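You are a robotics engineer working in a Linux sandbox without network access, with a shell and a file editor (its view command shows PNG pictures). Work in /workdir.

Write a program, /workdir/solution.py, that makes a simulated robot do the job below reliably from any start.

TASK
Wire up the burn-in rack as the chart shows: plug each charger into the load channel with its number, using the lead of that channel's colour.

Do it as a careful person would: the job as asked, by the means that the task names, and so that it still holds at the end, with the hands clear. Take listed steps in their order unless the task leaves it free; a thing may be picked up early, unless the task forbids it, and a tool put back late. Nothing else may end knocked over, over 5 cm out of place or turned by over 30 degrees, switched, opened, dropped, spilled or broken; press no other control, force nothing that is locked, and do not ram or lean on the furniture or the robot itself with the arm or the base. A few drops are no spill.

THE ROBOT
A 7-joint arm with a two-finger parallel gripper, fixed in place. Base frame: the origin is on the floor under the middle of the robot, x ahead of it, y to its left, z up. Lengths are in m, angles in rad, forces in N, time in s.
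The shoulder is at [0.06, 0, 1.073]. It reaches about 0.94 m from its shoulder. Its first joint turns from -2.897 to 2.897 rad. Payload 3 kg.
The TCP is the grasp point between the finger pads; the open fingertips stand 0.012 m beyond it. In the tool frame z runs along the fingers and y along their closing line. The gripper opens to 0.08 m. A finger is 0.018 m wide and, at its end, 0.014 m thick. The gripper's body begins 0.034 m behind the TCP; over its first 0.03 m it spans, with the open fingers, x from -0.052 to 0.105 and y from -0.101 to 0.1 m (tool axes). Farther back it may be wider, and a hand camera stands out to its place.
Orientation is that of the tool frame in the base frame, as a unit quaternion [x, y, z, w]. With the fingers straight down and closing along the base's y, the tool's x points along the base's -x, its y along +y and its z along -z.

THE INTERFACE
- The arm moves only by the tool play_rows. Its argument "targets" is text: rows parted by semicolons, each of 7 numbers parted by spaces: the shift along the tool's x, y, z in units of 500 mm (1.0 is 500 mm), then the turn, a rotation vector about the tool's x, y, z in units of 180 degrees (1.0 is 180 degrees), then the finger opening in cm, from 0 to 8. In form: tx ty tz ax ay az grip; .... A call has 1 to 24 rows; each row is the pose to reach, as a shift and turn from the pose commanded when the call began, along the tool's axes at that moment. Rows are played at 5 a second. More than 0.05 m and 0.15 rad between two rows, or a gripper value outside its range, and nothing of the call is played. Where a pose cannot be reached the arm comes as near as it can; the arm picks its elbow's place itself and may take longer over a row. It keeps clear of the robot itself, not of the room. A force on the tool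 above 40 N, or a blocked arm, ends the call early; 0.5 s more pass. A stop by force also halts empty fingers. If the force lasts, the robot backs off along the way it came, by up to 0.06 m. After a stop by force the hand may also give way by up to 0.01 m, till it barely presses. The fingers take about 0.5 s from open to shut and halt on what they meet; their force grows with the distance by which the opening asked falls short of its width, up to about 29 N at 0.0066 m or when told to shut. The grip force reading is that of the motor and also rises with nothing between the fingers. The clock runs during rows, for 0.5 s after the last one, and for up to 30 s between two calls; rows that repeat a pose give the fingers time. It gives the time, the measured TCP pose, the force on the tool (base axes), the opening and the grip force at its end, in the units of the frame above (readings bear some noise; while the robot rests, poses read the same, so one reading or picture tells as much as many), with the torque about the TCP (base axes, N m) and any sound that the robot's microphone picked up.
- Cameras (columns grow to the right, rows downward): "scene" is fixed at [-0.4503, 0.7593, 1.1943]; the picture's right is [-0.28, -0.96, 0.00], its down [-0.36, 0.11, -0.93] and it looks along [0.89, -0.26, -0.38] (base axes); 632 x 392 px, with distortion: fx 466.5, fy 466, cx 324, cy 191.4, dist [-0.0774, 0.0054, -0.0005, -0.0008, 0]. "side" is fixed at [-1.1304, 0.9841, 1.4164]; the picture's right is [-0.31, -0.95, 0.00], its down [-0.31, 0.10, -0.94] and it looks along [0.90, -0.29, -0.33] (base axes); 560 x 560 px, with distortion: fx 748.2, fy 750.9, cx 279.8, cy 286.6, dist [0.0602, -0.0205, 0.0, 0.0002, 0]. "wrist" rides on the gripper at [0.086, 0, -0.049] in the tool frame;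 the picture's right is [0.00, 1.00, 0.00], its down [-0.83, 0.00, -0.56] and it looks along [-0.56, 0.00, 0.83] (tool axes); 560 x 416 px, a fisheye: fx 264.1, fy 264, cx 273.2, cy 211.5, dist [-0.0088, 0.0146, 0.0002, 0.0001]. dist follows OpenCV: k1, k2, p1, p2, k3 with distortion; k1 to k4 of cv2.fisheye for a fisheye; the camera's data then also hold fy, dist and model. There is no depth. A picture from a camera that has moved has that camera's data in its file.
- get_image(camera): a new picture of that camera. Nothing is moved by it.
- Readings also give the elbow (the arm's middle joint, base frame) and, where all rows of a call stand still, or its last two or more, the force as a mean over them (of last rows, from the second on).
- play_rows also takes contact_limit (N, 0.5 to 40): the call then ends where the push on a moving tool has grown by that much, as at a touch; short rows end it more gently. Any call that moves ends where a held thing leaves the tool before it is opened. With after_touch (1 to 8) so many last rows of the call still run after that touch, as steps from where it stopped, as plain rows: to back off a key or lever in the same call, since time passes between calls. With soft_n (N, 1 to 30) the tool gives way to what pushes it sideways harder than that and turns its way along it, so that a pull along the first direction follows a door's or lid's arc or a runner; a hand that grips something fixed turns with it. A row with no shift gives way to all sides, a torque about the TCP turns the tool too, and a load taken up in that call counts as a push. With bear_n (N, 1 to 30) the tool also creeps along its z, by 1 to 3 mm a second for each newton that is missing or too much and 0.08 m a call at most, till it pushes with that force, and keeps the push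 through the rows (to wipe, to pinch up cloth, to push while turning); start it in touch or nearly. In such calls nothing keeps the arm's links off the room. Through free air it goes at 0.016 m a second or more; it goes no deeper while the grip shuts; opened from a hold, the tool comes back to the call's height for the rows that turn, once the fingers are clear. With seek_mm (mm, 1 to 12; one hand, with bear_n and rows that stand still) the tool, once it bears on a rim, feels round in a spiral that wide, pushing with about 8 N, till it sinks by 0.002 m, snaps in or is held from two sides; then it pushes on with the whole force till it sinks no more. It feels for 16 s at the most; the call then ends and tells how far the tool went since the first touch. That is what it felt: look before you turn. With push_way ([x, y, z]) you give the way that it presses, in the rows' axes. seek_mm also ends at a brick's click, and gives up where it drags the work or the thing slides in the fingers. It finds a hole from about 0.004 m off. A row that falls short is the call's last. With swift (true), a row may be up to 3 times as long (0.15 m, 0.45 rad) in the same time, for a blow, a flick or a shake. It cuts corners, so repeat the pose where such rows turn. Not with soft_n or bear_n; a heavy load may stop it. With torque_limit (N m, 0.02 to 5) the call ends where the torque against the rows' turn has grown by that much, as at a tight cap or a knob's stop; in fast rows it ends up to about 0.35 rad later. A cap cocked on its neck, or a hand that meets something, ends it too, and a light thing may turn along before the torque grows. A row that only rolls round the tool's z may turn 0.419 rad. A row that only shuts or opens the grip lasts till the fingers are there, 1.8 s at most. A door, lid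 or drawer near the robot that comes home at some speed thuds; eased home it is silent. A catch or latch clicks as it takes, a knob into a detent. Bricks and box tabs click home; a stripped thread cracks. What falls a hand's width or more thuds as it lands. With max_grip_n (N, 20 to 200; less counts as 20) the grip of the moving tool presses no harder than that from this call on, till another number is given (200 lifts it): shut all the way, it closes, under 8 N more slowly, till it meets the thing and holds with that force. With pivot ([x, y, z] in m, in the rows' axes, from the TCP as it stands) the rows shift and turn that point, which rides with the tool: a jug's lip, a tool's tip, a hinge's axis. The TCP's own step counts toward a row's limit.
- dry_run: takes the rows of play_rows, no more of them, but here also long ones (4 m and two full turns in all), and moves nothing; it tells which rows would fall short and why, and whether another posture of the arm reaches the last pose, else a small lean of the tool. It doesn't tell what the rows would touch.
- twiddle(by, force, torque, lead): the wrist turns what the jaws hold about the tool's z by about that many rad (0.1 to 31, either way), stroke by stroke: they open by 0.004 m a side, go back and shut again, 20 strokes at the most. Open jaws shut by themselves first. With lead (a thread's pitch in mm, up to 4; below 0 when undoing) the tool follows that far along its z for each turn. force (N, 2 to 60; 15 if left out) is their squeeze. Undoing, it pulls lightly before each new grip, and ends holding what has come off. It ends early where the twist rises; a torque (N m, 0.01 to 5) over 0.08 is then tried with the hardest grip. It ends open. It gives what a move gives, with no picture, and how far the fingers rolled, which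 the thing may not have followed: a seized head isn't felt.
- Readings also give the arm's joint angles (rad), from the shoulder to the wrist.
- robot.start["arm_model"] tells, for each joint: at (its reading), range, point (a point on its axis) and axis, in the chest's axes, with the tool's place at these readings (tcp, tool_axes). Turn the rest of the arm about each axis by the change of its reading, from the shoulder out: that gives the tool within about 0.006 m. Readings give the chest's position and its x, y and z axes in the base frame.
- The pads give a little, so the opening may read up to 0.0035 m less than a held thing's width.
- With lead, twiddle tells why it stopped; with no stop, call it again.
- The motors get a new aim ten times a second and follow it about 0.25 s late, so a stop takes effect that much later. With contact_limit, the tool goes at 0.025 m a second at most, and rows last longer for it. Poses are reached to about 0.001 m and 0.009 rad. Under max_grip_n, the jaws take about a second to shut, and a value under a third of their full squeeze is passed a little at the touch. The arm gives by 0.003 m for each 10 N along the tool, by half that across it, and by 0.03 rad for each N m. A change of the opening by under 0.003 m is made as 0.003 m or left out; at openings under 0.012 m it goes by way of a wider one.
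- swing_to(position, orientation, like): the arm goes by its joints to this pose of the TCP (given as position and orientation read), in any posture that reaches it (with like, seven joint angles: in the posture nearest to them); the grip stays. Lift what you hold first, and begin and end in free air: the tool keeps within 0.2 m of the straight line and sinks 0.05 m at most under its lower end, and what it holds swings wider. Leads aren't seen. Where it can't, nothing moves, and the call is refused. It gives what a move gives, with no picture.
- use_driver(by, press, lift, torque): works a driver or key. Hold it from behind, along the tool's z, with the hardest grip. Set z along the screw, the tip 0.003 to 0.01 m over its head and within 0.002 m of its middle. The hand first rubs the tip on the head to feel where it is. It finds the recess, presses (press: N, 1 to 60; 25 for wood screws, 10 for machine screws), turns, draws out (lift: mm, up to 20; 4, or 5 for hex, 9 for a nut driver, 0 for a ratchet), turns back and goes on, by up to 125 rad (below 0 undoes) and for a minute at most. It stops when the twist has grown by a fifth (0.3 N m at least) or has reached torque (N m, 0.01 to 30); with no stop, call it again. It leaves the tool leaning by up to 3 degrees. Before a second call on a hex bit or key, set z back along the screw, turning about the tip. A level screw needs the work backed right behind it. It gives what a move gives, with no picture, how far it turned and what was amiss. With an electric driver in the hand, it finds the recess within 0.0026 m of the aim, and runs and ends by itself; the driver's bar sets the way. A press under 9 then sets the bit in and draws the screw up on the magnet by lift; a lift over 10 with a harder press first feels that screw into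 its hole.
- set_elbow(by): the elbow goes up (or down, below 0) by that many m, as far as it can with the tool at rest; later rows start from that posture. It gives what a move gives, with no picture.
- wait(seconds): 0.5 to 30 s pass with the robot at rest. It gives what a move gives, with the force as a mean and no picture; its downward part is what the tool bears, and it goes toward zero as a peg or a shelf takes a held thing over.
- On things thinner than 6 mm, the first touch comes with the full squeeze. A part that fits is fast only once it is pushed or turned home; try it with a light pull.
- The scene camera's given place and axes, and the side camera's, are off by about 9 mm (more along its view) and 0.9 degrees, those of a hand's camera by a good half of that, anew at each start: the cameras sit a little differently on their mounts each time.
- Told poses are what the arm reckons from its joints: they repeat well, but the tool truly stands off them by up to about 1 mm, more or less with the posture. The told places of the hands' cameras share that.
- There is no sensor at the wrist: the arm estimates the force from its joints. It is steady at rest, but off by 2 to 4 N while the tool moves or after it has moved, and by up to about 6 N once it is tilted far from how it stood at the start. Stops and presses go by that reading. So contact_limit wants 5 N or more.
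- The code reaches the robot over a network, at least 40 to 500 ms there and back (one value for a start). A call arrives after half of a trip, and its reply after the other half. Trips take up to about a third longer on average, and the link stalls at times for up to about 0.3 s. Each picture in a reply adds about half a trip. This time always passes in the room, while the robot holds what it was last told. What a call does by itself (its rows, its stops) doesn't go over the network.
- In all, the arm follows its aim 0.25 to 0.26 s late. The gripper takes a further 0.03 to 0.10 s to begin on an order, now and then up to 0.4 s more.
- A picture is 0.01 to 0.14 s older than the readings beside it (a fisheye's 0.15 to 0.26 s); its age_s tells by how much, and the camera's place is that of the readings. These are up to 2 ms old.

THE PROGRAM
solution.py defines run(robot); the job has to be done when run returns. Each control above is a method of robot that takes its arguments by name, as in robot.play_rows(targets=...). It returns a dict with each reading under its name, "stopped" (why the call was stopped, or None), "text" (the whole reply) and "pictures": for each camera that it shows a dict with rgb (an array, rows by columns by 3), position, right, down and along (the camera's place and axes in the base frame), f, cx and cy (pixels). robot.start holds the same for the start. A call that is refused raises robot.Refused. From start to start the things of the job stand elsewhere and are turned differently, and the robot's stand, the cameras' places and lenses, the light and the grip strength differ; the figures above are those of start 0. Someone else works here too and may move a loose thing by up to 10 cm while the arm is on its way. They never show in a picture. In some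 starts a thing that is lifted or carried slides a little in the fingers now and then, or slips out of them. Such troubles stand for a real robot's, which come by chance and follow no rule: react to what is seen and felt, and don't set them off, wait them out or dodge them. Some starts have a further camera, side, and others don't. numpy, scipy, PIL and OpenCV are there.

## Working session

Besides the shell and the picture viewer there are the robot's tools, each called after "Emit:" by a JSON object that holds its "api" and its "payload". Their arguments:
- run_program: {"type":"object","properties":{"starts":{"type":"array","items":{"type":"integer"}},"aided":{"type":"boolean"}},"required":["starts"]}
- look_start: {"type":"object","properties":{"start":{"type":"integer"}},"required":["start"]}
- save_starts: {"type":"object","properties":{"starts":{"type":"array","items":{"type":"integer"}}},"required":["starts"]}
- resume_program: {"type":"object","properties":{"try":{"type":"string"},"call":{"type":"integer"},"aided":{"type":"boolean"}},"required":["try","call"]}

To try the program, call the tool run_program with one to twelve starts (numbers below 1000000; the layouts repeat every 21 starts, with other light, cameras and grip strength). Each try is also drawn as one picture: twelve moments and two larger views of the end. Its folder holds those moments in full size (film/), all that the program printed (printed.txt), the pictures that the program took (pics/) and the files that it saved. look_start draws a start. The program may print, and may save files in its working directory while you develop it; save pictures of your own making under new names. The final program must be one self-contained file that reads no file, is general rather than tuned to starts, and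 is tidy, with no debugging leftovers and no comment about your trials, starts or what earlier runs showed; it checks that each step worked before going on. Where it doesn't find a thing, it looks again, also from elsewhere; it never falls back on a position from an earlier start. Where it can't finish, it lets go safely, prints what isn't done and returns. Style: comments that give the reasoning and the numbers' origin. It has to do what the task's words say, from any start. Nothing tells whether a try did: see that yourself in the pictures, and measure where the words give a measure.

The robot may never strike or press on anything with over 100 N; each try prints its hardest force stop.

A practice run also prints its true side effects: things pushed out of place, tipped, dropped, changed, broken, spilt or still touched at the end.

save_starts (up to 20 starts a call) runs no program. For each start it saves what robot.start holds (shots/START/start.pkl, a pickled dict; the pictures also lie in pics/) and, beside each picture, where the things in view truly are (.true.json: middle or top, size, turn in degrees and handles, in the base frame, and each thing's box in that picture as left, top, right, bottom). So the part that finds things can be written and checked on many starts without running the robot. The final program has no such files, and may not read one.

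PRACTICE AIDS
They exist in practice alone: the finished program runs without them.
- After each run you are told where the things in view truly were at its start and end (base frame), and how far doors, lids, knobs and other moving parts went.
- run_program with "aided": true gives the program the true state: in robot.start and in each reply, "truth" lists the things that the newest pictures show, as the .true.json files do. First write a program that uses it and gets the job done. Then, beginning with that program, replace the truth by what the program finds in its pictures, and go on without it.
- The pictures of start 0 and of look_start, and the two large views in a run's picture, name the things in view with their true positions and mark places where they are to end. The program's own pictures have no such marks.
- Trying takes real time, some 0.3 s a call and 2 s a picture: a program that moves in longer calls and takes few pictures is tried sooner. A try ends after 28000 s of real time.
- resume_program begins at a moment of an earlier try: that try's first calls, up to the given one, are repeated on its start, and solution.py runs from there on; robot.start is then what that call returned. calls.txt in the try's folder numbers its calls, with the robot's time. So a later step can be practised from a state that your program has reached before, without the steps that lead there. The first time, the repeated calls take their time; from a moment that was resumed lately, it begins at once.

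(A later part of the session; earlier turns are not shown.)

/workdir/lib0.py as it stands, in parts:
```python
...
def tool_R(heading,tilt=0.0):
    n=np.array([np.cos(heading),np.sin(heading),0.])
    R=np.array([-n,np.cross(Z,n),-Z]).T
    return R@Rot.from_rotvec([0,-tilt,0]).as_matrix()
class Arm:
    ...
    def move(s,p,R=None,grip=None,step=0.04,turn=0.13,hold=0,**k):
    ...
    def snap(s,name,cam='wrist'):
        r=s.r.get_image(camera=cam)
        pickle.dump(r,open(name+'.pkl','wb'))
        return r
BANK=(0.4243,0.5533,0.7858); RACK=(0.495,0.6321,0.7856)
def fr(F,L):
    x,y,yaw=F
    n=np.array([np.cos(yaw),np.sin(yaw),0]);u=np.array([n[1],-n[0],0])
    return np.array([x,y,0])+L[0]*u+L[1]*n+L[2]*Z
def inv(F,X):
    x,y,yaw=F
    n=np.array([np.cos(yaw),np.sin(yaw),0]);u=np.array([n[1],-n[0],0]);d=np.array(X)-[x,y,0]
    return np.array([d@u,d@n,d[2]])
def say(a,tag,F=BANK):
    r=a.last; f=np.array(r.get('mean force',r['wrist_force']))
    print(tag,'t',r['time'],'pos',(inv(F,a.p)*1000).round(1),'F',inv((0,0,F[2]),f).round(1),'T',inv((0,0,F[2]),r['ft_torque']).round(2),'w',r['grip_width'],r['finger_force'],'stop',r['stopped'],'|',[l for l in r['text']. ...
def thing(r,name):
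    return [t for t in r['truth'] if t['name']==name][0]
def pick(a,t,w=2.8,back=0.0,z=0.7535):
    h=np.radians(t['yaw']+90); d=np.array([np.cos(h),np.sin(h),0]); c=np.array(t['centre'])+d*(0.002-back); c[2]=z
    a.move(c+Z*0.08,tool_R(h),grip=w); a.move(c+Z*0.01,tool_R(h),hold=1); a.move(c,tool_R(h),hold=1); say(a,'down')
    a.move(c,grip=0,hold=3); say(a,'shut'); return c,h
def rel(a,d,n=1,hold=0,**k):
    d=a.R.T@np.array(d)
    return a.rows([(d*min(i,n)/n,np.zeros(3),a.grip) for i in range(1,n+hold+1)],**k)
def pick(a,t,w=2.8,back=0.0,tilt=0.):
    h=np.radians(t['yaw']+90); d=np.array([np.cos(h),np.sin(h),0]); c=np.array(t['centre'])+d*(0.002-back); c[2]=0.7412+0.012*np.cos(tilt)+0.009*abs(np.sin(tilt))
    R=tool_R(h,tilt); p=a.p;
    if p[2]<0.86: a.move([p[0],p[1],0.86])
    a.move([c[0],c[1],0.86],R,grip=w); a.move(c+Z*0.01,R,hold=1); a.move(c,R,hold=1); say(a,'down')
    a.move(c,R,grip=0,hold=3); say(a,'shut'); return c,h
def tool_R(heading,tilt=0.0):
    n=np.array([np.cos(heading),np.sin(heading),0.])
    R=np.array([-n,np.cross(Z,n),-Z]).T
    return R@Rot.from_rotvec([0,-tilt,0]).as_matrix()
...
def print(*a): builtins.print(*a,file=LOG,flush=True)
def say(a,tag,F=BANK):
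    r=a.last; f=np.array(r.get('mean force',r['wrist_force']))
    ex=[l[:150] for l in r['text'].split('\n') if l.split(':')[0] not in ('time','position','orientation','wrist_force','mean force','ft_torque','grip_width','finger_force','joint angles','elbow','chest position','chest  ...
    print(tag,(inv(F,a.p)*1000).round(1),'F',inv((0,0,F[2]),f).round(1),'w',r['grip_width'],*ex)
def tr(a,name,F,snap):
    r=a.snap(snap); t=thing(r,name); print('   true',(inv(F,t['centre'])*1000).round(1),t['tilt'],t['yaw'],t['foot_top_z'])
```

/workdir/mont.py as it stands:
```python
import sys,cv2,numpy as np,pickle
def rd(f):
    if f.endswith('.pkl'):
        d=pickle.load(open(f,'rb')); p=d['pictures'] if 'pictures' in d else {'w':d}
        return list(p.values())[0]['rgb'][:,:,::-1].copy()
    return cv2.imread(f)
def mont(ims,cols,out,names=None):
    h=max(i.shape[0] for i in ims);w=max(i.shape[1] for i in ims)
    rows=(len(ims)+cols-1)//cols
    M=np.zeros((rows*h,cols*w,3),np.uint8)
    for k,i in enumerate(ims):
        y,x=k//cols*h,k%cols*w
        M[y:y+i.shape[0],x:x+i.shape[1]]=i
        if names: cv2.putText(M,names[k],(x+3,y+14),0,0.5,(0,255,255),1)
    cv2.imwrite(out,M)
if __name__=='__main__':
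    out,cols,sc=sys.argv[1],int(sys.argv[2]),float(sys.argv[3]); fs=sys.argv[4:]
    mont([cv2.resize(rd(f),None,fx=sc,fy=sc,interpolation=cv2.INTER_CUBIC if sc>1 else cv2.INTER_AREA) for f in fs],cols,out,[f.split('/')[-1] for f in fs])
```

```bash
cd /workdir; cat $(ls -d runs/* | tail -1)/log.txt | cut -c1-320
```

```text
offset 0 1 0
near [-93.2 -27.6 861.6] F [-0.5  0.6 -1.4] w 0.0151
push [-92.3 -21.  862.4] F [  3.  -16.3   4. ] w 0.0151
push [-92.5 -16.7 862.2] F [  3.8 -19.8   5. ] w 0.0151 heard: snap
   true [-92.6 -16.3 852. ] 90 -45.0 [0.847, 0.857]
back [-93.3 -32.4 861.9] F [-1.4  0.7 -0.5] w 0.0151 heard: pop
offset 0 -1 0
near [-92.6 -27.7 860.4] F [-0.7  0.1  0.1] w 0.0151
push [-92.6 -21.3 861.9] F [  3.6 -16.3   2.8] w 0.0151
push [-92.8 -16.8 862. ] F [  4.  -20.1   4.2] w 0.0151 heard: snap
   true [-92.6 -16.3 852. ] 91 -45.0 [0.847, 0.857]
back [-92.3 -32.9 860.1] F [-0.5  1.2 -0.7] w 0.0151 heard: pop
offset 1 0 0
near [-91.4 -27.1 860.7] F [-0.9  0.5 -0.9] w 0.0151
push [-92.1 -20.7 861.8] F [  0.8 -14.6   3.8] w 0.0151
push [-92.3 -16.6 861.9] F [  0.8 -22.    6.2] w 0.0151 heard: snap
   true [-92.6 -16.3 852. ] 91 -45.0 [0.847, 0.857]
back [-91.1 -32.4 861.4] F [ 0.1  0.5 -1.6] w 0.0151 heard: pop
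offset -1 0 0
near [-94.2 -27.8 861.4] F [-0.9 -0.6 -1.1] w 0.0151
push [-92.4 -21.1 861.8] F [  3.2 -15.2   4.3] w 0.0151
push [-92.6 -16.5 861.8] F [  2.9 -20.    6. ] w 0.0151 heard: snap
   true [-92.6 -16.3 852. ] 91 -45.0 [0.847, 0.857]
back [-93.1 -32.5 860.9] F [-0.4  1.3 -1.5] w 0.0151 heard: pop
offset 0 2 0
near [-93.1 -28.  862.8] F [-0.5  0.5 -1.1] w 0.0151
push [-92.6 -20.6 862.4] F [  1.  -15.5   1.2] w 0.0151
push [-92.8 -16.3 862.3] F [  0.7 -19.5   2.4] w 0.0151 heard: snap
   true [-92.6 -16.3 852. ] 90 -45.0 [0.847, 0.857]
back [-92.5 -32.1 863.2] F [-0.8  1.1 -1.2] w 0.0151 heard: pop
offset 0 -2 0
near [-92.2 -28.1 859.2] F [-0.5  0.  -0.9] w 0.0151
push [-92.3 -25.4 859.4] F [  3.8 -29.    5.1] w 0.0151
   true [-91.9 -25.5 849. ] 89 -45.0 [0.844, 0.854]
back [-92.6 -29.6 859.6] F [-0.8  0.2 -0.7] w 0.0151
offset 2 0 0
near [-91.  -27.6 860.6] F [-0.6 -0.6 -0.7] w 0.0151
push [-91.2 -25.2 860.6] F [  3.8 -27.    5. ] w 0.0151
   true [-90.4 -25.5 850. ] 90 -46.0 [0.845, 0.855]
back [-91.  -30.5 860.9] F [ 0.1 -0.5 -1. ] w 0.0151
offset -2 0 0
near [-94.3 -28.2 861.1] F [-0.  -0.6 -0.7] w 0.0151
push [-94.7 -25.2 860.8] F [  6.4 -30.3   4.5] w 0.0151
   true [-94.7 -25.5 850. ] 89 -45.0 [0.845, 0.855]
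back [-94.3 -29.1 861.6] F [-0.4  0.1 -1.7] w 0.0151
offset 0 3 0
near [-92.1 -27.9 864.6] F [-0.8  0.5 -1.2] w 0.0151
push [-92.6 -20.8 862.7] F [  2.1 -22.8   2.7] w 0.0151
push [-92.4 -16.  862.6] F [  0.4 -13.8   0.3] w 0.0151 heard: snap
   true [-92.6 -16.3 853. ] 88 -45.0 [0.847, 0.858]
back [-92.1 -33.1 864. ] F [-0.1  1.   0.2] w 0.0151 heard: pop
offset 3 0 0
near [-89.3 -28.6 860.7] F [-0.6  1.5 -0.5] w 0.0151
push [-89.7 -24.9 860.7] F [  3.7 -27.    3.7] w 0.0151
   true [-89.  -25.5 850. ] 89 -46.0 [0.845, 0.856]
back [-89.1 -29.8 861.4] F [-0.5  1.2 -1. ] w 0.0151
offset 0 0 2
near [-93.7 -27.9 861.3] F [ 0.2  0.4 -0.9] w 0.0151
bear [-92.8 -15.9 862.6] F [  2.4 -17.    4.9] w 0.0151 heard: snap
time: 116.8
 3.5
   true [-92.6 -16.3 852. ] 89 -45.0 [0.847, 0.857]
back [-93.7 -32.2 860.7] F [-2.   1.4 -1. ] w 0.0151 heard: pop
offset 0 3 1
near [-92.6 -27.9 864. ] F [-1.2  0.1 -0.5] w 0.0151
seek [-92.6 -15.6 863.7] F [-0.2 -9.3  0.2] w 0.0151 the tool went since the first touch: [0.005, 0.0048, 0.0007] heard: snap stopped in row 6: it sank and bears again, or is held from two sides; the commanded pose is now the measured one
time: 128.3
 5.700000000000017
   true [-92.6 -16.3 853. ] 86 -45.0 [0.847, 0.86]
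back [-92.7 -37.1 863.7] F [-0.8  0.3 -0.3] w 0.0151 heard: pop
offset 3 0 1
near [-89.7 -28.1 861. ] F [-1.  -0.3 -0.6] w 0.0151
seek [-92.1 -15.6 863.6] F [-0.8 -9.9 -0. ] w 0.0151 the tool went since the first touch: [0.0049, 0.0083, 0.0023] heard: snap stopped in row 6: it sank and bears again, or is held from two sides; the commanded pose is now the measured one
time: 140.0
 6.0
   true [-91.9 -17.  853. ] 86 -45.0 [0.847, 0.86]
back [-91.8 -37.  862.9] F [-0.7  0.4 -2. ] w 0.0151 heard: pop
offset 0 -3 1
near [-92.4 -28.  858.6] F [-1.   0.7 -0.3] w 0.0151
seek [-92.1 -15.6 863.5] F [-0.5 -8.5  0.7] w 0.0151 the tool went since the first touch: [0.007, 0.0063, 0.0049] heard: snap stopped in row 6: it sank and bears again, or is held from two sides; the commanded pose is now the measured one
time: 152.4
 6.599999999999994
   true [-91.9 -17.  853. ] 86 -45.0 [0.847, 0.859]
back [-92.5 -36.9 863.1] F [-0.6  1.  -0.7] w 0.0151 heard: pop
offset -2 2 1
near [-94.2 -28.1 863.3] F [-0.9 -0.6 -0.1] w 0.0151
seek [-92.2 -15.4 864.1] F [-0.6 -8.8 -0.1] w 0.0151 the tool went since the first touch: [0.0082, 0.005, 0.0015] heard: snap stopped in row 6: it sank and bears again, or is held from two sides; the commanded pose is now the measured one
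time: 164.9
 6.800000000000011
   true [-91.9 -17.  854. ] 85 -45.0 [0.847, 0.861]
back [-92.3 -37.  863.2] F [-1.3  0.6 -0.7] w 0.0151 heard: pop
```

```bash
cd /workdir; cat >> lib0.py <<'E'
def insert(a,F,k,z,tilt,dz,name):
    R=tool_R(F[2],tilt); u=(k-3.5)*0.062; n=fr((0,0,F[2]),(0,1,0))
    P=fr(F,(u,-0.028,z+dz)); a.move(P,R,hold=2); a.move(P,R,hold=2); say(a,'near',F); tr(a,name,F,name.replace(' ','')+'_near')
    rel(a,n*0.011,6,3); say(a,'push',F)
    if inv(F,a.p)[1]>-0.022: rel(a,n*0.006,3,3); say(a,'push',F)
    else:
        rel(a,-n*0.009,3,1); rel(a,n*0,1,5,bear_n=22,seek_mm=4,push_way=list(a.R.T@n)); say(a,'seek',F)
    rel(a,-n*0.004,1,1); a.grip=2.6; rel(a,n*0,1,3); say(a,'open',F)
    rel(a,Z*0.06-n*0.0,3,1); say(a,'up',F); tr(a,name,F,name.replace(' ','')+'_in')
E
cat lib0.py > solution.py; cat >> solution.py <<'E'
def run(robot):
    a=Arm(robot); r=robot.start
    for col,k,tb,tf in [('red',0,0.1,0.3),('green',2,0.1,0.2),('yellow',1,0.35,0.3),('orange',4,0.1,0.1),('blue',3,0.1,0.1)]:
        u=(k-3.5)*0.062; print('=====',col)
        c,h=pick(a,thing(r,col+' barrel plug'),tilt=tb,back=0.002,w=2.2); dz=c[2]-0.7455
        a.move(c+Z*0.03)
        q=inv(BANK,a.p); a.move(fr(BANK,(q[0],min(q[1],-0.06),q[2])),tool_R(BANK[2],tb)); a.move(fr(BANK,(u,-0.06,0.771+dz)),tool_R(BANK[2],tb)); say(a,'carry')
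        insert(a,BANK,k,0.771,tb,dz,col+' barrel plug')
        a.move(fr(BANK,(u,-0.1,0.93)),tool_R(BANK[2]),hold=2); r=a.snap(col+'_mid'); a.snap(col+'_mids','scene')
        t=thing(r,col+' flat plug'); print(inv(BANK,t['centre']).round(3),t)
        c,h=pick(a,t,tilt=tf,back=0.002); dz=c[2]-0.7445
        a.move(c+Z*0.06); a.move(fr(BANK,(u,-0.04,0.851+dz)),tool_R(BANK[2],tf)); say(a,'carry')
        insert(a,RACK,k,0.8511,tf,dz,col+' flat plug')
        a.move(fr(BANK,(u,-0.1,0.93)),tool_R(BANK[2]),hold=2); r=a.snap(col+'_end'); a.snap(col+'_ends','scene')
E
```

```text
(no output)
```

Emit:
{"api": "run_program", "payload": {"starts": [0], "aided": true}}

```text
start 0: the program ran to its end; ended at 310 s after 186 calls; force stops 8, the hardest at 43 N; side effects: none; picture: runs/008_start0/film.png
truly, at the start (base frame, m): red lead middle [0.182, 0.518, 0.742]; red flat plug middle [0.25, 0.582, 0.745], turned -59.0 degrees; red barrel plug middle [0.271, 0.548, 0.745], turned -59.0 degrees; yellow lead middle [0.147, 0.742, 0.742]; yellow flat plug middle [0.154, 0.835, 0.745], turned -17.0 degrees; yellow barrel plug middle [0.192, 0.824, 0.745], turned -17.0 degrees; green lead middle [0.352, 0.425, 0.742]; green flat plug middle [0.401, 0.505, 0.745], turned -44.0 degrees; green barrel plug middle [0.43, 0.477, 0.745], turned -44.0 degrees; blue lead middle [0.124, 0.698, 0.744]; blue flat plug middle [0.214, 0.735, 0.745], turned -77.0 degrees; blue barrel plug middle [0.207, 0.71, 0.745], turned -62.0 degrees; orange lead middle [0.516, 0.226, 0.742]; orange flat plug middle [0.511, 0.32, 0.745], turned -10.0 degrees; orange barrel plug middle [0.551, 0.313, 0.745], turned -10.0 degrees; white lead middle [0.297, 0.492, 0.742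]
truly, at the end (base frame, m): red lead middle [0.306, 0.589, 0.756]; red flat plug middle [0.293, 0.577, 0.745], turned 8.0 degrees; red barrel plug middle [0.26, 0.692, 0.772], turned -41.0 degrees; yellow lead middle [0.296, 0.66, 0.824]; yellow flat plug middle [0.374, 0.729, 0.852], turned -45.0 degrees; yellow barrel plug middle [0.233, 0.714, 0.757], turned -22.0 degrees; green lead middle [0.364, 0.53, 0.761]; green flat plug middle [0.422, 0.527, 0.747], turned -117.0 degrees; green barrel plug middle [0.347, 0.605, 0.773], turned -42.0 degrees; blue lead middle [0.263, 0.577, 0.746]; blue flat plug middle [0.217, 0.7, 0.745], turned 15.0 degrees; blue barrel plug middle [0.387, 0.56, 0.756], turned -79.0 degrees; orange lead middle [0.409, 0.403, 0.763]; orange flat plug middle [0.513, 0.365, 0.745], turned 89.0 degrees; orange barrel plug middle [0.436, 0.519, 0.772], turned -45.0 degrees; white lead middle [0.289, 0.517, 0.742]
```

```bash
cd /workdir; R=$(ls -d runs/* | tail -1); cat $R/log.txt | cut -c1-200 | grep -v "^down\|^shut\|^up\|^open"; python3 mont.py v/a.png 4 0.8 $(for c in red green yellow orange blue; do echo $R/${c}_{mid,mids,end,ends}.pkl; done)
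```

```text
===== red
carry [-216.9  -59.5  779.3] F [-0.3 -0.6 -0.7] w 0.0101
near [-217.   -28.   779.3] F [-0.4  0.3 -0.9] w 0.0101
   true [-217.1  -27.9  771. ] 90 -45.0 [0.766, 0.777]
push [-216.5  -20.3  780.1] F [  4.8 -12.4   3.7] w 0.0101
push [-216.4  -15.6  780.3] F [  5.1 -17.3   4.9] w 0.0101 heard: snap
   true [-216.4  -15.9  772. ] 90 -45.0 [0.766, 0.777]
[-0.149 -0.089  0.745] {'name': 'red flat plug', 'centre': [0.256, 0.595, 0.745], 'size': [0.016, 0.009, 0.048], 'yaw': -130.0, 'tilt': 90, 'foot_top_z': [0.74, 0.749]}
carry [-218.   -39.4  860.5] F [ 0.1 -1.2 -1.1] w 0.0 stops so far: 1, the hardest at 40 N
near [-217.2  -27.5  862.1] F [-0.4 -1.1 -0.8] w 0.0 stops so far: 1, the hardest at 40 N
   true [-142.8 -195.2  745. ] 90 -130.0 [0.74, 0.749]
push [-217.9  -16.1  862.4] F [-1.4 -0.5 -1.7] w 0.0 stops so far: 1, the hardest at 40 N
push [-217.8  -13.4  861.7] F [ 0.4 -7.7  1.5] w 0.0 stops so far: 1, the hardest at 40 N
   true [-142.8 -195.2  745. ] 90 -130.0 [0.74, 0.749]
===== green
carry [-93.2 -59.8 778.7] F [-0.6  0.3 -1.2] w 0.0101 stops so far: 1, the hardest at 40 N
near [-93.2 -27.8 779.9] F [-0.8 -0.1 -0.6] w 0.0101 stops so far: 1, the hardest at 40 N
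   true [-93.3 -28.7 771. ] 90 -45.0 [0.765, 0.777]
push [-92.3 -20.  780.7] F [  3.3 -12.1   5. ] w 0.0101 stops so far: 1, the hardest at 40 N
push [-92.1 -15.4 780.8] F [  4.  -15.7   5.3] w 0.0101 heard: snap stops so far: 1, the hardest at 40 N
   true [-91.9 -15.9 772. ] 90 -45.0 [0.766, 0.778]
[ 0.007 -0.053  0.745] {'name': 'green flat plug', 'centre': [0.392, 0.511, 0.745], 'size': [0.016, 0.009, 0.048], 'yaw': -97.0, 'tilt': 88, 'foot_top_z': [0.74, 0.75]}
carry [-93.3 -39.6 862.4] F [-0.1  0.8 -1.3] w 0.0 stops so far: 2, the hardest at 43 N
near [-93.3 -27.8 861.2] F [-0.5  0.1 -1. ] w 0.0 stops so far: 2, the hardest at 43 N
   true [  12.1 -159.2  745. ] 88 -98.0 [0.74, 0.751]
push [-93.7 -17.2 861.5] F [-0.5  0.5 -0.9] w 0.0 stops so far: 2, the hardest at 43 N
push [-93.4 -12.4 861.5] F [ 0.1 -4.1  1. ] w 0.0 stops so far: 2, the hardest at 43 N
   true [  12.1 -159.2  745. ] 88 -98.0 [0.74, 0.751]
===== yellow
carry [-155.2  -59.5  782. ] F [-0.4 -0.1 -1. ] w 0.0 stops so far: 5, the hardest at 43 N
near [-154.7  -27.8  780.8] F [-1.1  1.  -1.8] w 0.0 stops so far: 5, the hardest at 43 N
   true [-355.7   27.3  745. ] 90 -17.0 [0.74, 0.751]
push [-155.1  -17.3  780.9] F [ 0.2 -0.1 -1. ] w 0.0 stops so far: 5, the hardest at 43 N
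push [-155.1  -13.2  780.6] F [-0.4 -4.  -0.9] w 0.0 stops so far: 5, the hardest at 43 N
   true [-355.7   27.3  745. ] 90 -17.0 [0.74, 0.751]
[-0.39   0.008  0.745] {'name': 'yellow flat plug', 'centre': [0.154, 0.835, 0.745], 'size': [0.016, 0.009, 0.048], 'yaw': -17.0, 'tilt': 90, 'foot_top_z': [0.74, 0.749]}
carry [-155.4  -40.9  862.5] F [-0.6  0.1 -0.8] w 0.0151 stops so far: 5, the hardest at 43 N
near [-154.6  -27.8  861.5] F [-0.7 -0.7  0.2] w 0.0151 stops so far: 5, the hardest at 43 N
   true [-154.8  -27.6  850. ] 90 -45.0 [0.845, 0.855]
push [-154.6  -20.7  863.3] F [  2.  -16.    5.3] w 0.0151 stops so far: 5, the hardest at 43 N
push [-154.7  -16.8  863.4] F [  2.7 -22.3   6.6] w 0.0151 heard: snap stops so far: 5, the hardest at 43 N
   true [-154.1  -17.   852. ] 91 -45.0 [0.847, 0.857]
===== orange
carry [ 30.7 -58.6 779.6] F [-0.1  0.3 -0.2] w 0.0101 stops so far: 5, the hardest at 43 N
near [ 30.4 -27.4 778.9] F [-1.3  0.4  0. ] w 0.0101 stops so far: 5, the hardest at 43 N
   true [ 30.4 -28.  770. ] 92 -45.0 [0.764, 0.776]
push [ 31.8 -20.  780.1] F [  1.7 -12.9   4.9] w 0.0101 stops so far: 5, the hardest at 43 N
push [ 31.6 -15.4 780.3] F [  3.1 -17.    6.2] w 0.0101 heard: snap stops so far: 5, the hardest at 43 N
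   true [ 31.8 -16.7 771. ] 92 -45.0 [0.765, 0.778]
[ 0.196 -0.071  0.745] {'name': 'orange flat plug', 'centre': [0.513, 0.365, 0.745], 'size': [0.016, 0.009, 0.048], 'yaw': 89.0, 'tilt': 90, 'foot_top_z': [0.74, 0.749]}
carry [ 29.8 -39.8 860.5] F [-1.3 -0.4 -1.5] w 0.0 stops so far: 5, the hardest at 43 N
near [ 31.  -27.7 861. ] F [-1.6  0.4 -0.6] w 0.0 stops so far: 5, the hardest at 43 N
   true [ 201.6 -176.2  745. ] 90 89.0 [0.74, 0.749]
push [ 31.  -16.8 860.9] F [-2.1  0.3 -0.4] w 0.0 stops so far: 5, the hardest at 43 N
push [ 31.1 -11.2 860.8] F [-1.6  0.2 -1.1] w 0.0 stops so far: 5, the hardest at 43 N
   true [ 201.6 -176.2  745. ] 90 89.0 [0.74, 0.749]
===== blue
carry [-31.8 -59.8 780.3] F [-1.1 -0.6 -0.9] w 0.0101 stops so far: 6, the hardest at 43 N
near [-30.7 -28.1 779.7] F [-1.6 -0.9 -0.1] w 0.0101 stops so far: 6, the hardest at 43 N
   true [-31.1 -28.7 764. ] 91 -46.0 [0.758, 0.771]
push [-31.4 -24.5 779. ] F [ -1.7 -22.1   4.6] w 0.0101 stops so far: 6, the hardest at 43 N
seek [-31.2 -24.5 778. ] F [-1.7 -7.3 -0.3] w 0.0101 the tool went since the first touch: [0.0002, 0.0, -0.0009] stops so far: 6, the hardest at 43 N
   true [-31.1 -21.6 756. ] 89 -79.0 [0.751, 0.762]
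[-0.25  -0.043  0.745] {'name': 'blue flat plug', 'centre': [0.217, 0.7, 0.745], 'size': [0.016, 0.009, 0.048], 'yaw': 16.0, 'tilt': 90, 'foot_top_z': [0.74, 0.749]}
carry [-31. -41. 861.] F [-3.3  0.1  0. ] w 0.0 stops so far: 8, the hardest at 43 N
near [-30.8 -27.5 860.7] F [-1.1  0.2 -0.4] w 0.0 stops so far: 8, the hardest at 43 N
   true [-244.6 -148.5  745. ] 90 15.0 [0.74, 0.749]
push [-31.  -17.3 861. ] F [-1.   0.5 -0.6] w 0.0 stops so far: 8, the hardest at 43 N
push [-30.2 -11.2 861.1] F [-0.7 -3.2  0.5] w 0.0 stops so far: 8, the hardest at 43 N
   true [-244.6 -148.5  745. ] 90 15.0 [0.74, 0.749]
```

View /workdir/v/a.png

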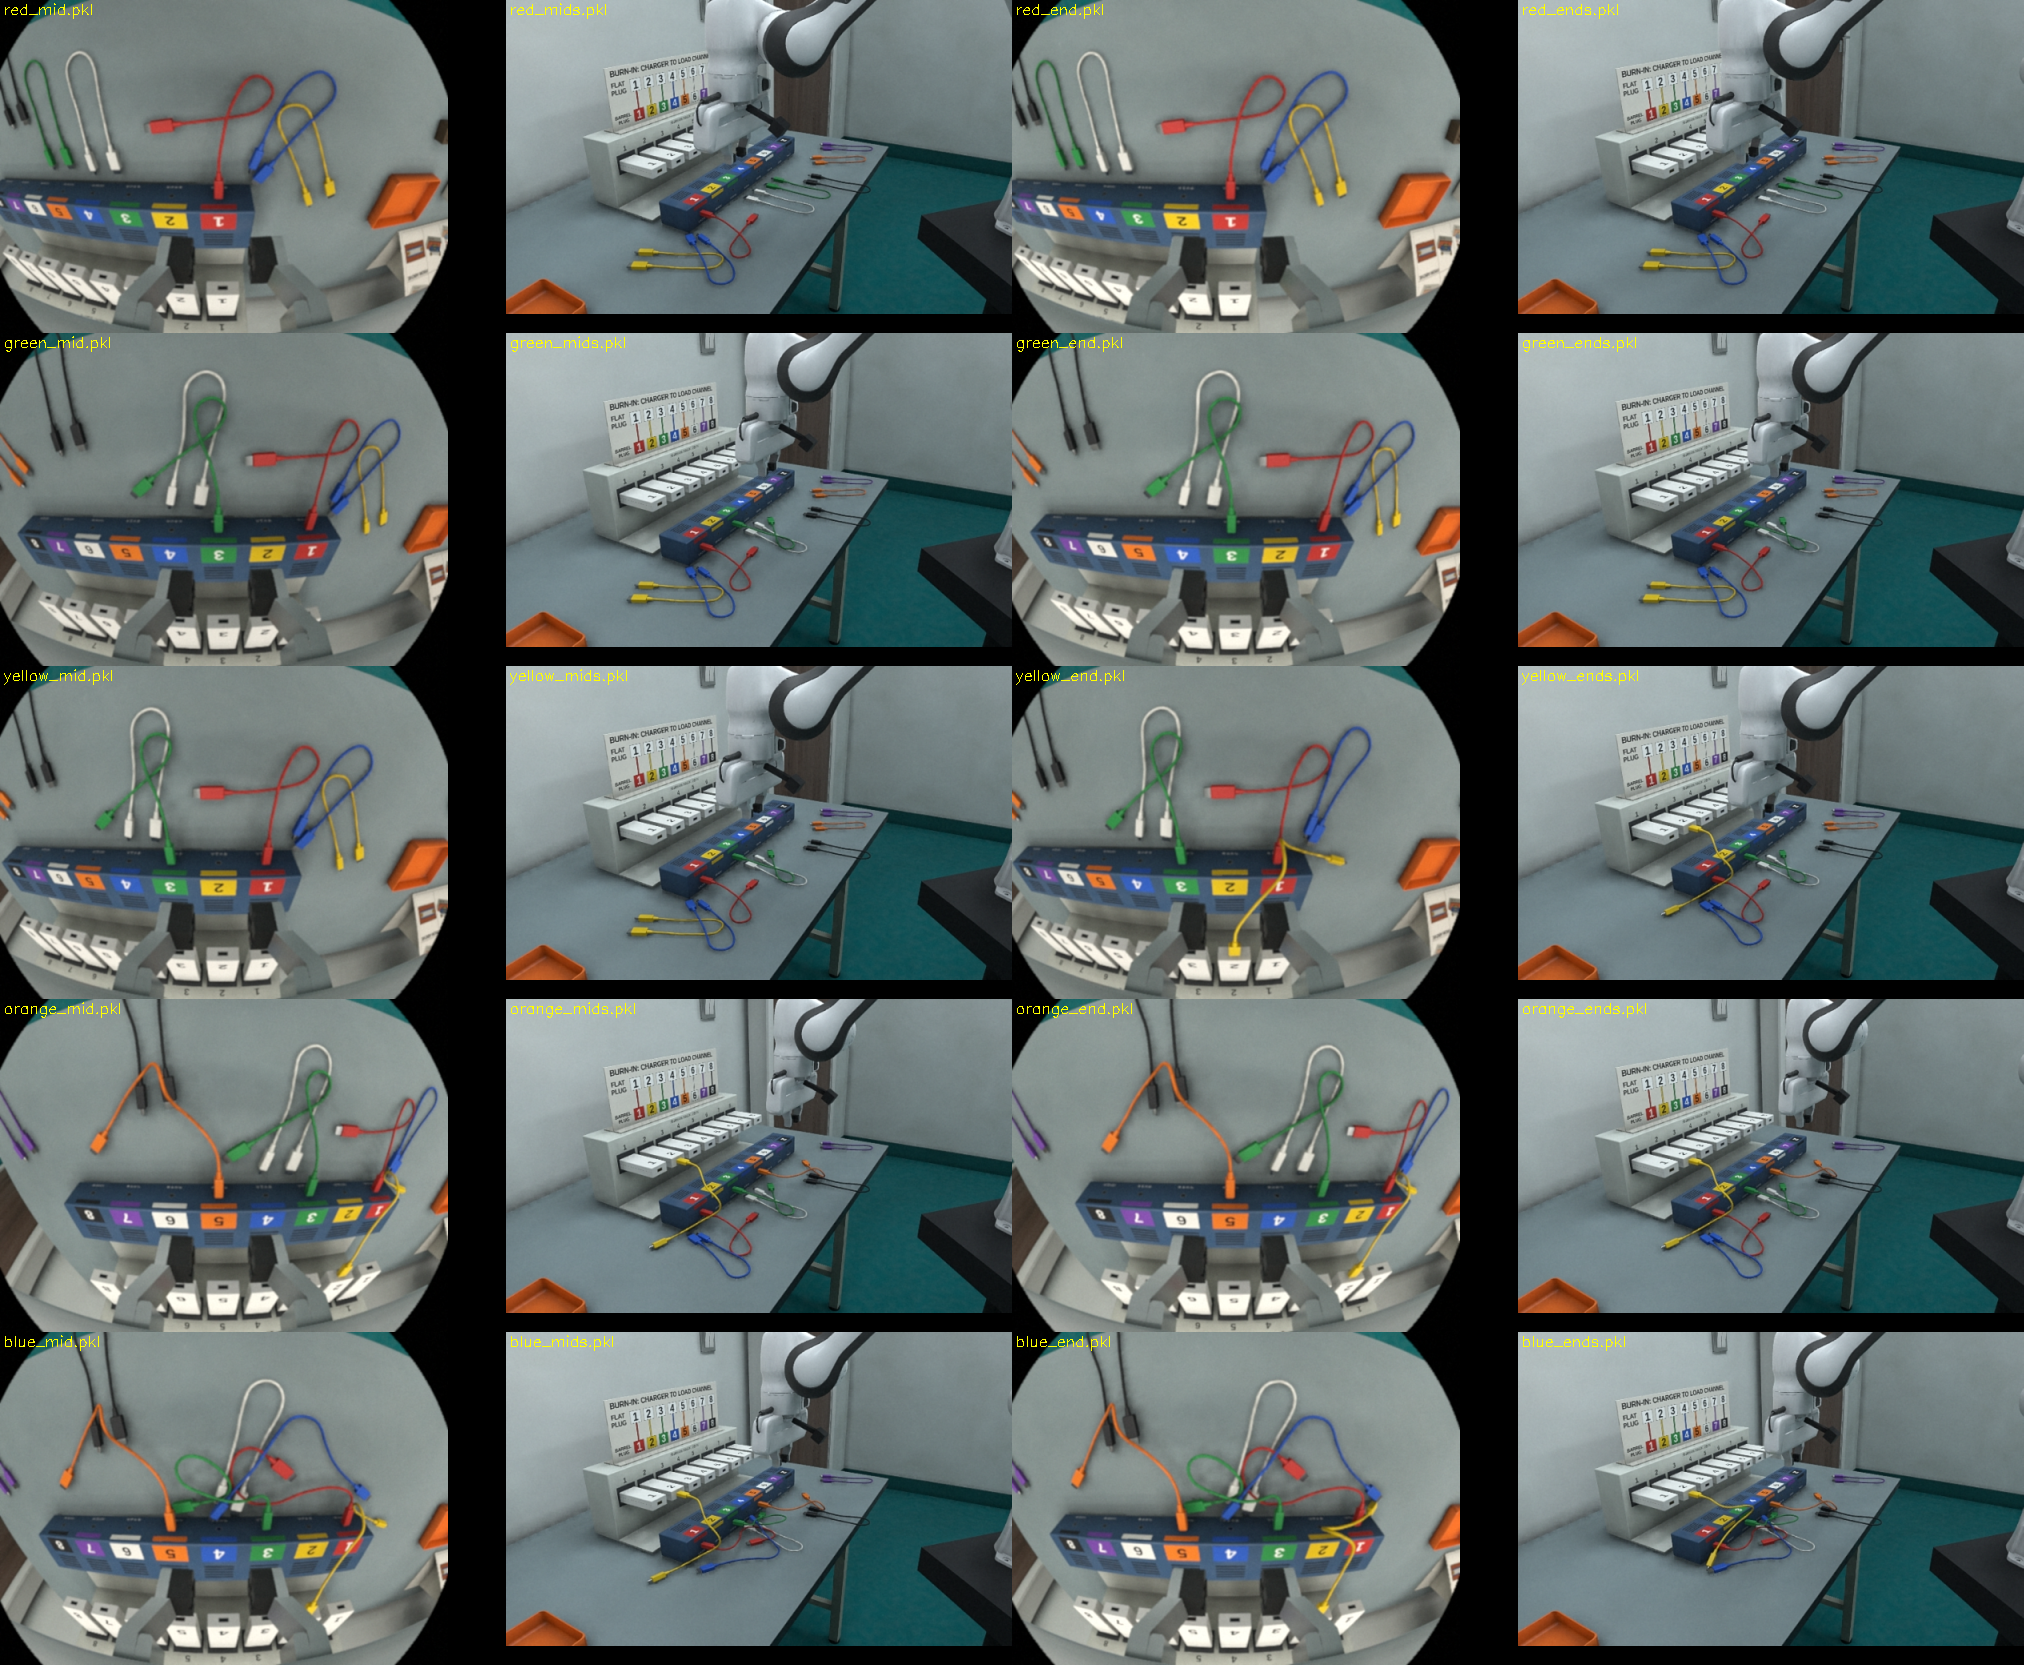

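```bash
cd /workdir; cat >> lib0.py <<'E'
def fixdir(r,col,kind):
    t=dict(thing(r,col+' '+kind+' plug')); L=thing(r,col+' lead'); h=np.radians(t['yaw']+90)
    if (np.array(t['centre'])-L['centre'])[:2]@[np.cos(h),np.sin(h)]<0: t['yaw']+=180
    return t
def turn_to(a,p,h,tilt,h0):
    n=int(abs(h-h0)/2.5)+1; p0=a.p
    for i in range(1,n+1): a.move(p0+(p-p0)*i/n,tool_R(h0+(h-h0)*i/n,tilt))
E
cat lib0.py > solution.py; cat >> solution.py <<'E'
def run(robot):
    a=Arm(robot); r=robot.start; H=BANK[2]
    for col,k,tb,tf in [('red',0,0.0,0.3),('green',2,0.0,0.2),('yellow',1,0.0,0.3),('orange',4,0.0,0.1)]:
        u=(k-3.5)*0.062; print('=====',col)
        c,h=pick(a,fixdir(r,col,'flat'),tilt=tf,back=0.002); dz=c[2]-0.7445
        q=inv(BANK,a.p)
        a.move(fr(BANK,(q[0],q[1]-0.02,1.07)),step=0.025); a.move(fr(BANK,(u,-0.15,1.07)),tool_R(H,tf),hold=3,step=0.025); a.snap(col+'_hangs','scene'); tr(a,col+' barrel plug',BANK,col+'_hang')
        a.move(fr(BANK,(u,-0.13,1.0)),step=0.02)
        a.move(fr(BANK,(u,0.04,0.87)),step=0.02); say(a,'carry')
        insert(a,RACK,k,0.8511,tf,dz,col+' flat plug')
        a.move(fr(BANK,(u,-0.1,0.93)),tool_R(H),hold=2); r=a.snap(col+'_mid'); a.snap(col+'_mids','scene')
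        t=fixdir(r,col,'barrel'); print(inv(BANK,t['centre']).round(3),t)
        hb=(np.radians(t['yaw']+90)-H+np.radians(130))%(2*np.pi)-np.radians(130); print('heading',np.degrees(hb))
        if inv(BANK,t['centre'])[1]>-0.11: continue
        c=np.array(t['centre']); turn_to(a,np.array([c[0],c[1],0.87]),H+hb,tb,H)
        c,h=pick(a,t,tilt=tb,back=0.002,w=2.2); dz=c[2]-0.7455
        a.move(fr(BANK,(u,-0.12,0.85))); turn_to(a,fr(BANK,(u,-0.06,0.85)),H,tb,H+hb); say(a,'turned'); a.snap(col+'_turn'); a.snap(col+'_turns','scene')
        a.move(fr(BANK,(u,-0.04,0.771+dz)),step=0.02); say(a,'carry')
        insert(a,BANK,k,0.771,tb,dz,col+' barrel plug')
        a.move(fr(BANK,(u,-0.1,0.93)),tool_R(H),hold=2); r=a.snap(col+'_end'); a.snap(col+'_ends','scene')
E
```

```text
(no output)
```

Emit:
{"api": "run_program", "payload": {"starts": [0], "aided": true}}

```text
start 0: the program ran to its end; ended at 316 s after 184 calls; force stops 0; side effects: none; picture: runs/009_start0/film.png
truly, at the start (base frame, m): red lead middle [0.182, 0.518, 0.742]; red flat plug middle [0.25, 0.582, 0.745], turned -59.0 degrees; red barrel plug middle [0.271, 0.548, 0.745], turned -59.0 degrees; yellow lead middle [0.147, 0.742, 0.742]; yellow flat plug middle [0.154, 0.835, 0.745], turned -17.0 degrees; yellow barrel plug middle [0.192, 0.824, 0.745], turned -17.0 degrees; green lead middle [0.352, 0.425, 0.742]; green flat plug middle [0.401, 0.505, 0.745], turned -44.0 degrees; green barrel plug middle [0.43, 0.477, 0.745], turned -44.0 degrees; blue lead middle [0.124, 0.698, 0.744]; blue flat plug middle [0.214, 0.735, 0.745], turned -77.0 degrees; blue barrel plug middle [0.207, 0.71, 0.745], turned -62.0 degrees; orange lead middle [0.516, 0.226, 0.742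]; orange flat plug middle [0.511, 0.32, 0.745], turned -10.0 degrees; orange barrel plug middle [0.551, 0.313, 0.745], turned -10.0 degrees; white lead middle [0.297, 0.492, 0.742]
truly, at the end (base frame, m): red lead middle [0.251, 0.704, 0.789]; red flat plug middle [0.33, 0.773, 0.852], turned -45.0 degrees; red barrel plug middle [0.26, 0.695, 0.771], turned -45.0 degrees; yellow lead middle [0.296, 0.658, 0.789]; yellow flat plug middle [0.374, 0.729, 0.852], turned -45.0 degrees; yellow barrel plug middle [0.304, 0.651, 0.772], turned -45.0 degrees; green lead middle [0.341, 0.612, 0.788]; green flat plug middle [0.418, 0.686, 0.852], turned -45.0 degrees; green barrel plug middle [0.348, 0.607, 0.771], turned -45.0 degrees; blue lead middle [0.124, 0.695, 0.742]; blue flat plug middle [0.213, 0.734, 0.745], turned -75.0 degrees; blue barrel plug middle [0.207, 0.71, 0.745], turned -62.0 degrees; orange lead middle [0.427, 0.526, 0.788]; orange flat plug middle [0.505, 0.598, 0.851], turned -45.0 degrees; orange barrel plug middle [0.435, 0.519, 0.771], turned -45.0 degrees; white lead middle [0.297, 0.493, 0.742]
```

```bash
cd /workdir; R=$(ls -d runs/* | tail -1); cat $R/log.txt | cut -c1-200 | grep -v "^down\|^shut\|^up\|^open"; python3 mont.py v/a.png 4 0.8 $(for c in red green yellow orange; do ls -tr $R/${c}_{hangs,mid,turn,end,ends}.pkl $R/${c}barrelplug_near.pkl 2>/dev/null; done)
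```

```text
===== red
   true [-199.5 -219.5  788. ] 5 154.0 [0.764, 0.813]
carry [-217.2   40.8  870.4] F [-0.2  0.4 -0.8] w 0.0151
near [-217.2  -27.5  862.4] F [-0.3  0.8 -1.3] w 0.0151
   true [-217.   -27.6  851. ] 90 -45.0 [0.846, 0.856]
push [-216.5  -18.5  863.1] F [  3.2 -11.1   2.1] w 0.0151
push [-216.7  -16.6  863.7] F [  7.6 -24.7   4.2] w 0.0151 heard: snap
   true [-216.3  -17.   852. ] 90 -45.0 [0.847, 0.857]
[-0.205 -0.191  0.746] {'name': 'red barrel plug', 'centre': [0.144, 0.563, 0.746], 'size': [0.011, 0.011, 0.048], 'yaw': 143.0, 'tilt': 88, 'foot_top_z': [0.74, 0.753]}
heading 187.97697645861993
turned [-216.8  -59.7  850.4] F [-2.   0.1 -1.4] w 0.0101
carry [-216.5  -40.   779. ] F [-1.3  0.5 -0.1] w 0.0101
near [-217.4  -27.5  778.7] F [-0.8 -0.1 -0.8] w 0.0101
   true [-217.1  -29.3  770. ] 92 -45.0 [0.763, 0.777]
push [-216.5  -19.5  779.2] F [  4.5 -11.3   4.5] w 0.0101
push [-216.4  -14.5  779.2] F [  5.8 -17.2   5.9] w 0.0101 heard: snap
   true [-216.4  -15.9  771. ] 93 -45.0 [0.764, 0.778]
===== green
   true [ -60.9 -208.3  784. ] 9 158.0 [0.759, 0.809]
carry [-92.8  40.6 869.1] F [-0.8  0.2  0. ] w 0.0151
near [-92.8 -28.5 861.3] F [-1.   0.5 -1.5] w 0.0151
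   true [-93.3 -28.3 852. ] 90 -45.0 [0.847, 0.856]
push [-92.7 -20.7 862. ] F [  3.6 -15.9   1.4] w 0.0151
push [-92.6 -16.7 862.1] F [  4.9 -19.8   1.9] w 0.0151 heard: snap
   true [-92.6 -16.3 852. ] 90 -45.0 [0.847, 0.857]
[-0.074 -0.191  0.746] {'name': 'green barrel plug', 'centre': [0.237, 0.47, 0.746], 'size': [0.011, 0.011, 0.048], 'yaw': 146.0, 'tilt': 90, 'foot_top_z': [0.74, 0.751]}
heading 190.97697645861993
turned [-93.1 -59.5 849.4] F [-1.5 -1.3 -0.7] w 0.0101
carry [-93.  -40.2 778.5] F [-1.8  0.5 -0.6] w 0.0101
near [-93.3 -28.2 778.5] F [-1.4 -0.  -0.8] w 0.0101
   true [-93.3 -28.7 770. ] 93 -45.0 [0.763, 0.777]
push [-92.3 -20.1 778.9] F [  2.6 -10.5   2. ] w 0.0101
push [-92.4 -15.3 779. ] F [  2.7 -15.1   4.2] w 0.0101 heard: snap
   true [-91.9 -15.9 771. ] 93 -45.0 [0.764, 0.778]
===== yellow
   true [-111.8 -236.6  788. ] 10 153.0 [0.763, 0.814]
carry [-155.8   40.   869.6] F [-0.2  0.1  0. ] w 0.0151
near [-155.   -27.1  862.4] F [-0.7 -0.3 -0.6] w 0.0151
   true [-155.5  -26.9  852. ] 90 -45.0 [0.847, 0.857]
push [-154.6  -21.   862.9] F [  3.7 -17.    2.2] w 0.0151
push [-154.7  -16.8  862.8] F [  5.7 -22.4   3.9] w 0.0151 heard: snap
   true [-154.8  -16.3  852. ] 90 -45.0 [0.847, 0.857]
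[-0.132 -0.192  0.746] {'name': 'yellow barrel plug', 'centre': [0.195, 0.511, 0.746], 'size': [0.011, 0.011, 0.048], 'yaw': 146.0, 'tilt': 89, 'foot_top_z': [0.74, 0.752]}
heading 190.97697645861993
turned [-153.7  -60.3  850.1] F [-2.1 -0.6 -1. ] w 0.0101
carry [-155.1  -39.5  779.1] F [-1.1  0.5 -0.5] w 0.0101
near [-155.3  -27.7  778.5] F [-2.1  0.1 -1.9] w 0.0101
   true [-155.6  -28.6  770. ] 91 -45.0 [0.764, 0.776]
push [-154.4  -19.8  779.8] F [  2.1 -11.7   4.1] w 0.0101
push [-154.3  -15.4  780.2] F [  3.2 -14.3   5. ] w 0.0101 heard: snap
   true [-154.2  -15.9  772. ] 91 -45.0 [0.766, 0.778]
===== orange
   true [  86.9 -226.   791. ] 12 159.0 [0.766, 0.816]
carry [ 31.8  39.3 869. ] F [-1.1 -0.7  0.3] w 0.0148
near [ 31.2 -28.  860.5] F [-1.8 -0.3 -0.5] w 0.0148
   true [ 31.2 -28.4 850. ] 94 -45.0 [0.843, 0.856]
push [ 31.7 -20.4 861.4] F [  0.5 -15.2   4.5] w 0.0148
push [ 31.7 -15.6 861.1] F [  0.8 -22.1   4.3] w 0.0148 heard: snap
   true [ 31.2 -17.  851. ] 94 -45.0 [0.844, 0.857]
[ 0.047 -0.196  0.745] {'name': 'orange barrel plug', 'centre': [0.319, 0.382, 0.745], 'size': [0.011, 0.011, 0.048], 'yaw': 144.0, 'tilt': 90, 'foot_top_z': [0.74, 0.751]}
heading 188.9769764586199
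turned [ 31.6 -60.  850. ] F [-2.3  0.1  0.1] w 0.0101
carry [ 31.7 -39.8 778.6] F [-1.9 -0.1  0.3] w 0.0101
near [ 30.2 -27.5 778.9] F [-1.7 -0.1 -0.2] w 0.0101
   true [ 30.4 -29.4 771. ] 92 -45.0 [0.765, 0.777]
push [ 31.6 -19.5 779.1] F [  2.4 -11.9   4. ] w 0.0101
push [ 31.8 -14.7 779.4] F [  2.7 -15.    4.2] w 0.0101 heard: snap
   true [ 31.8 -16.7 771. ] 92 -45.0 [0.765, 0.778]
```

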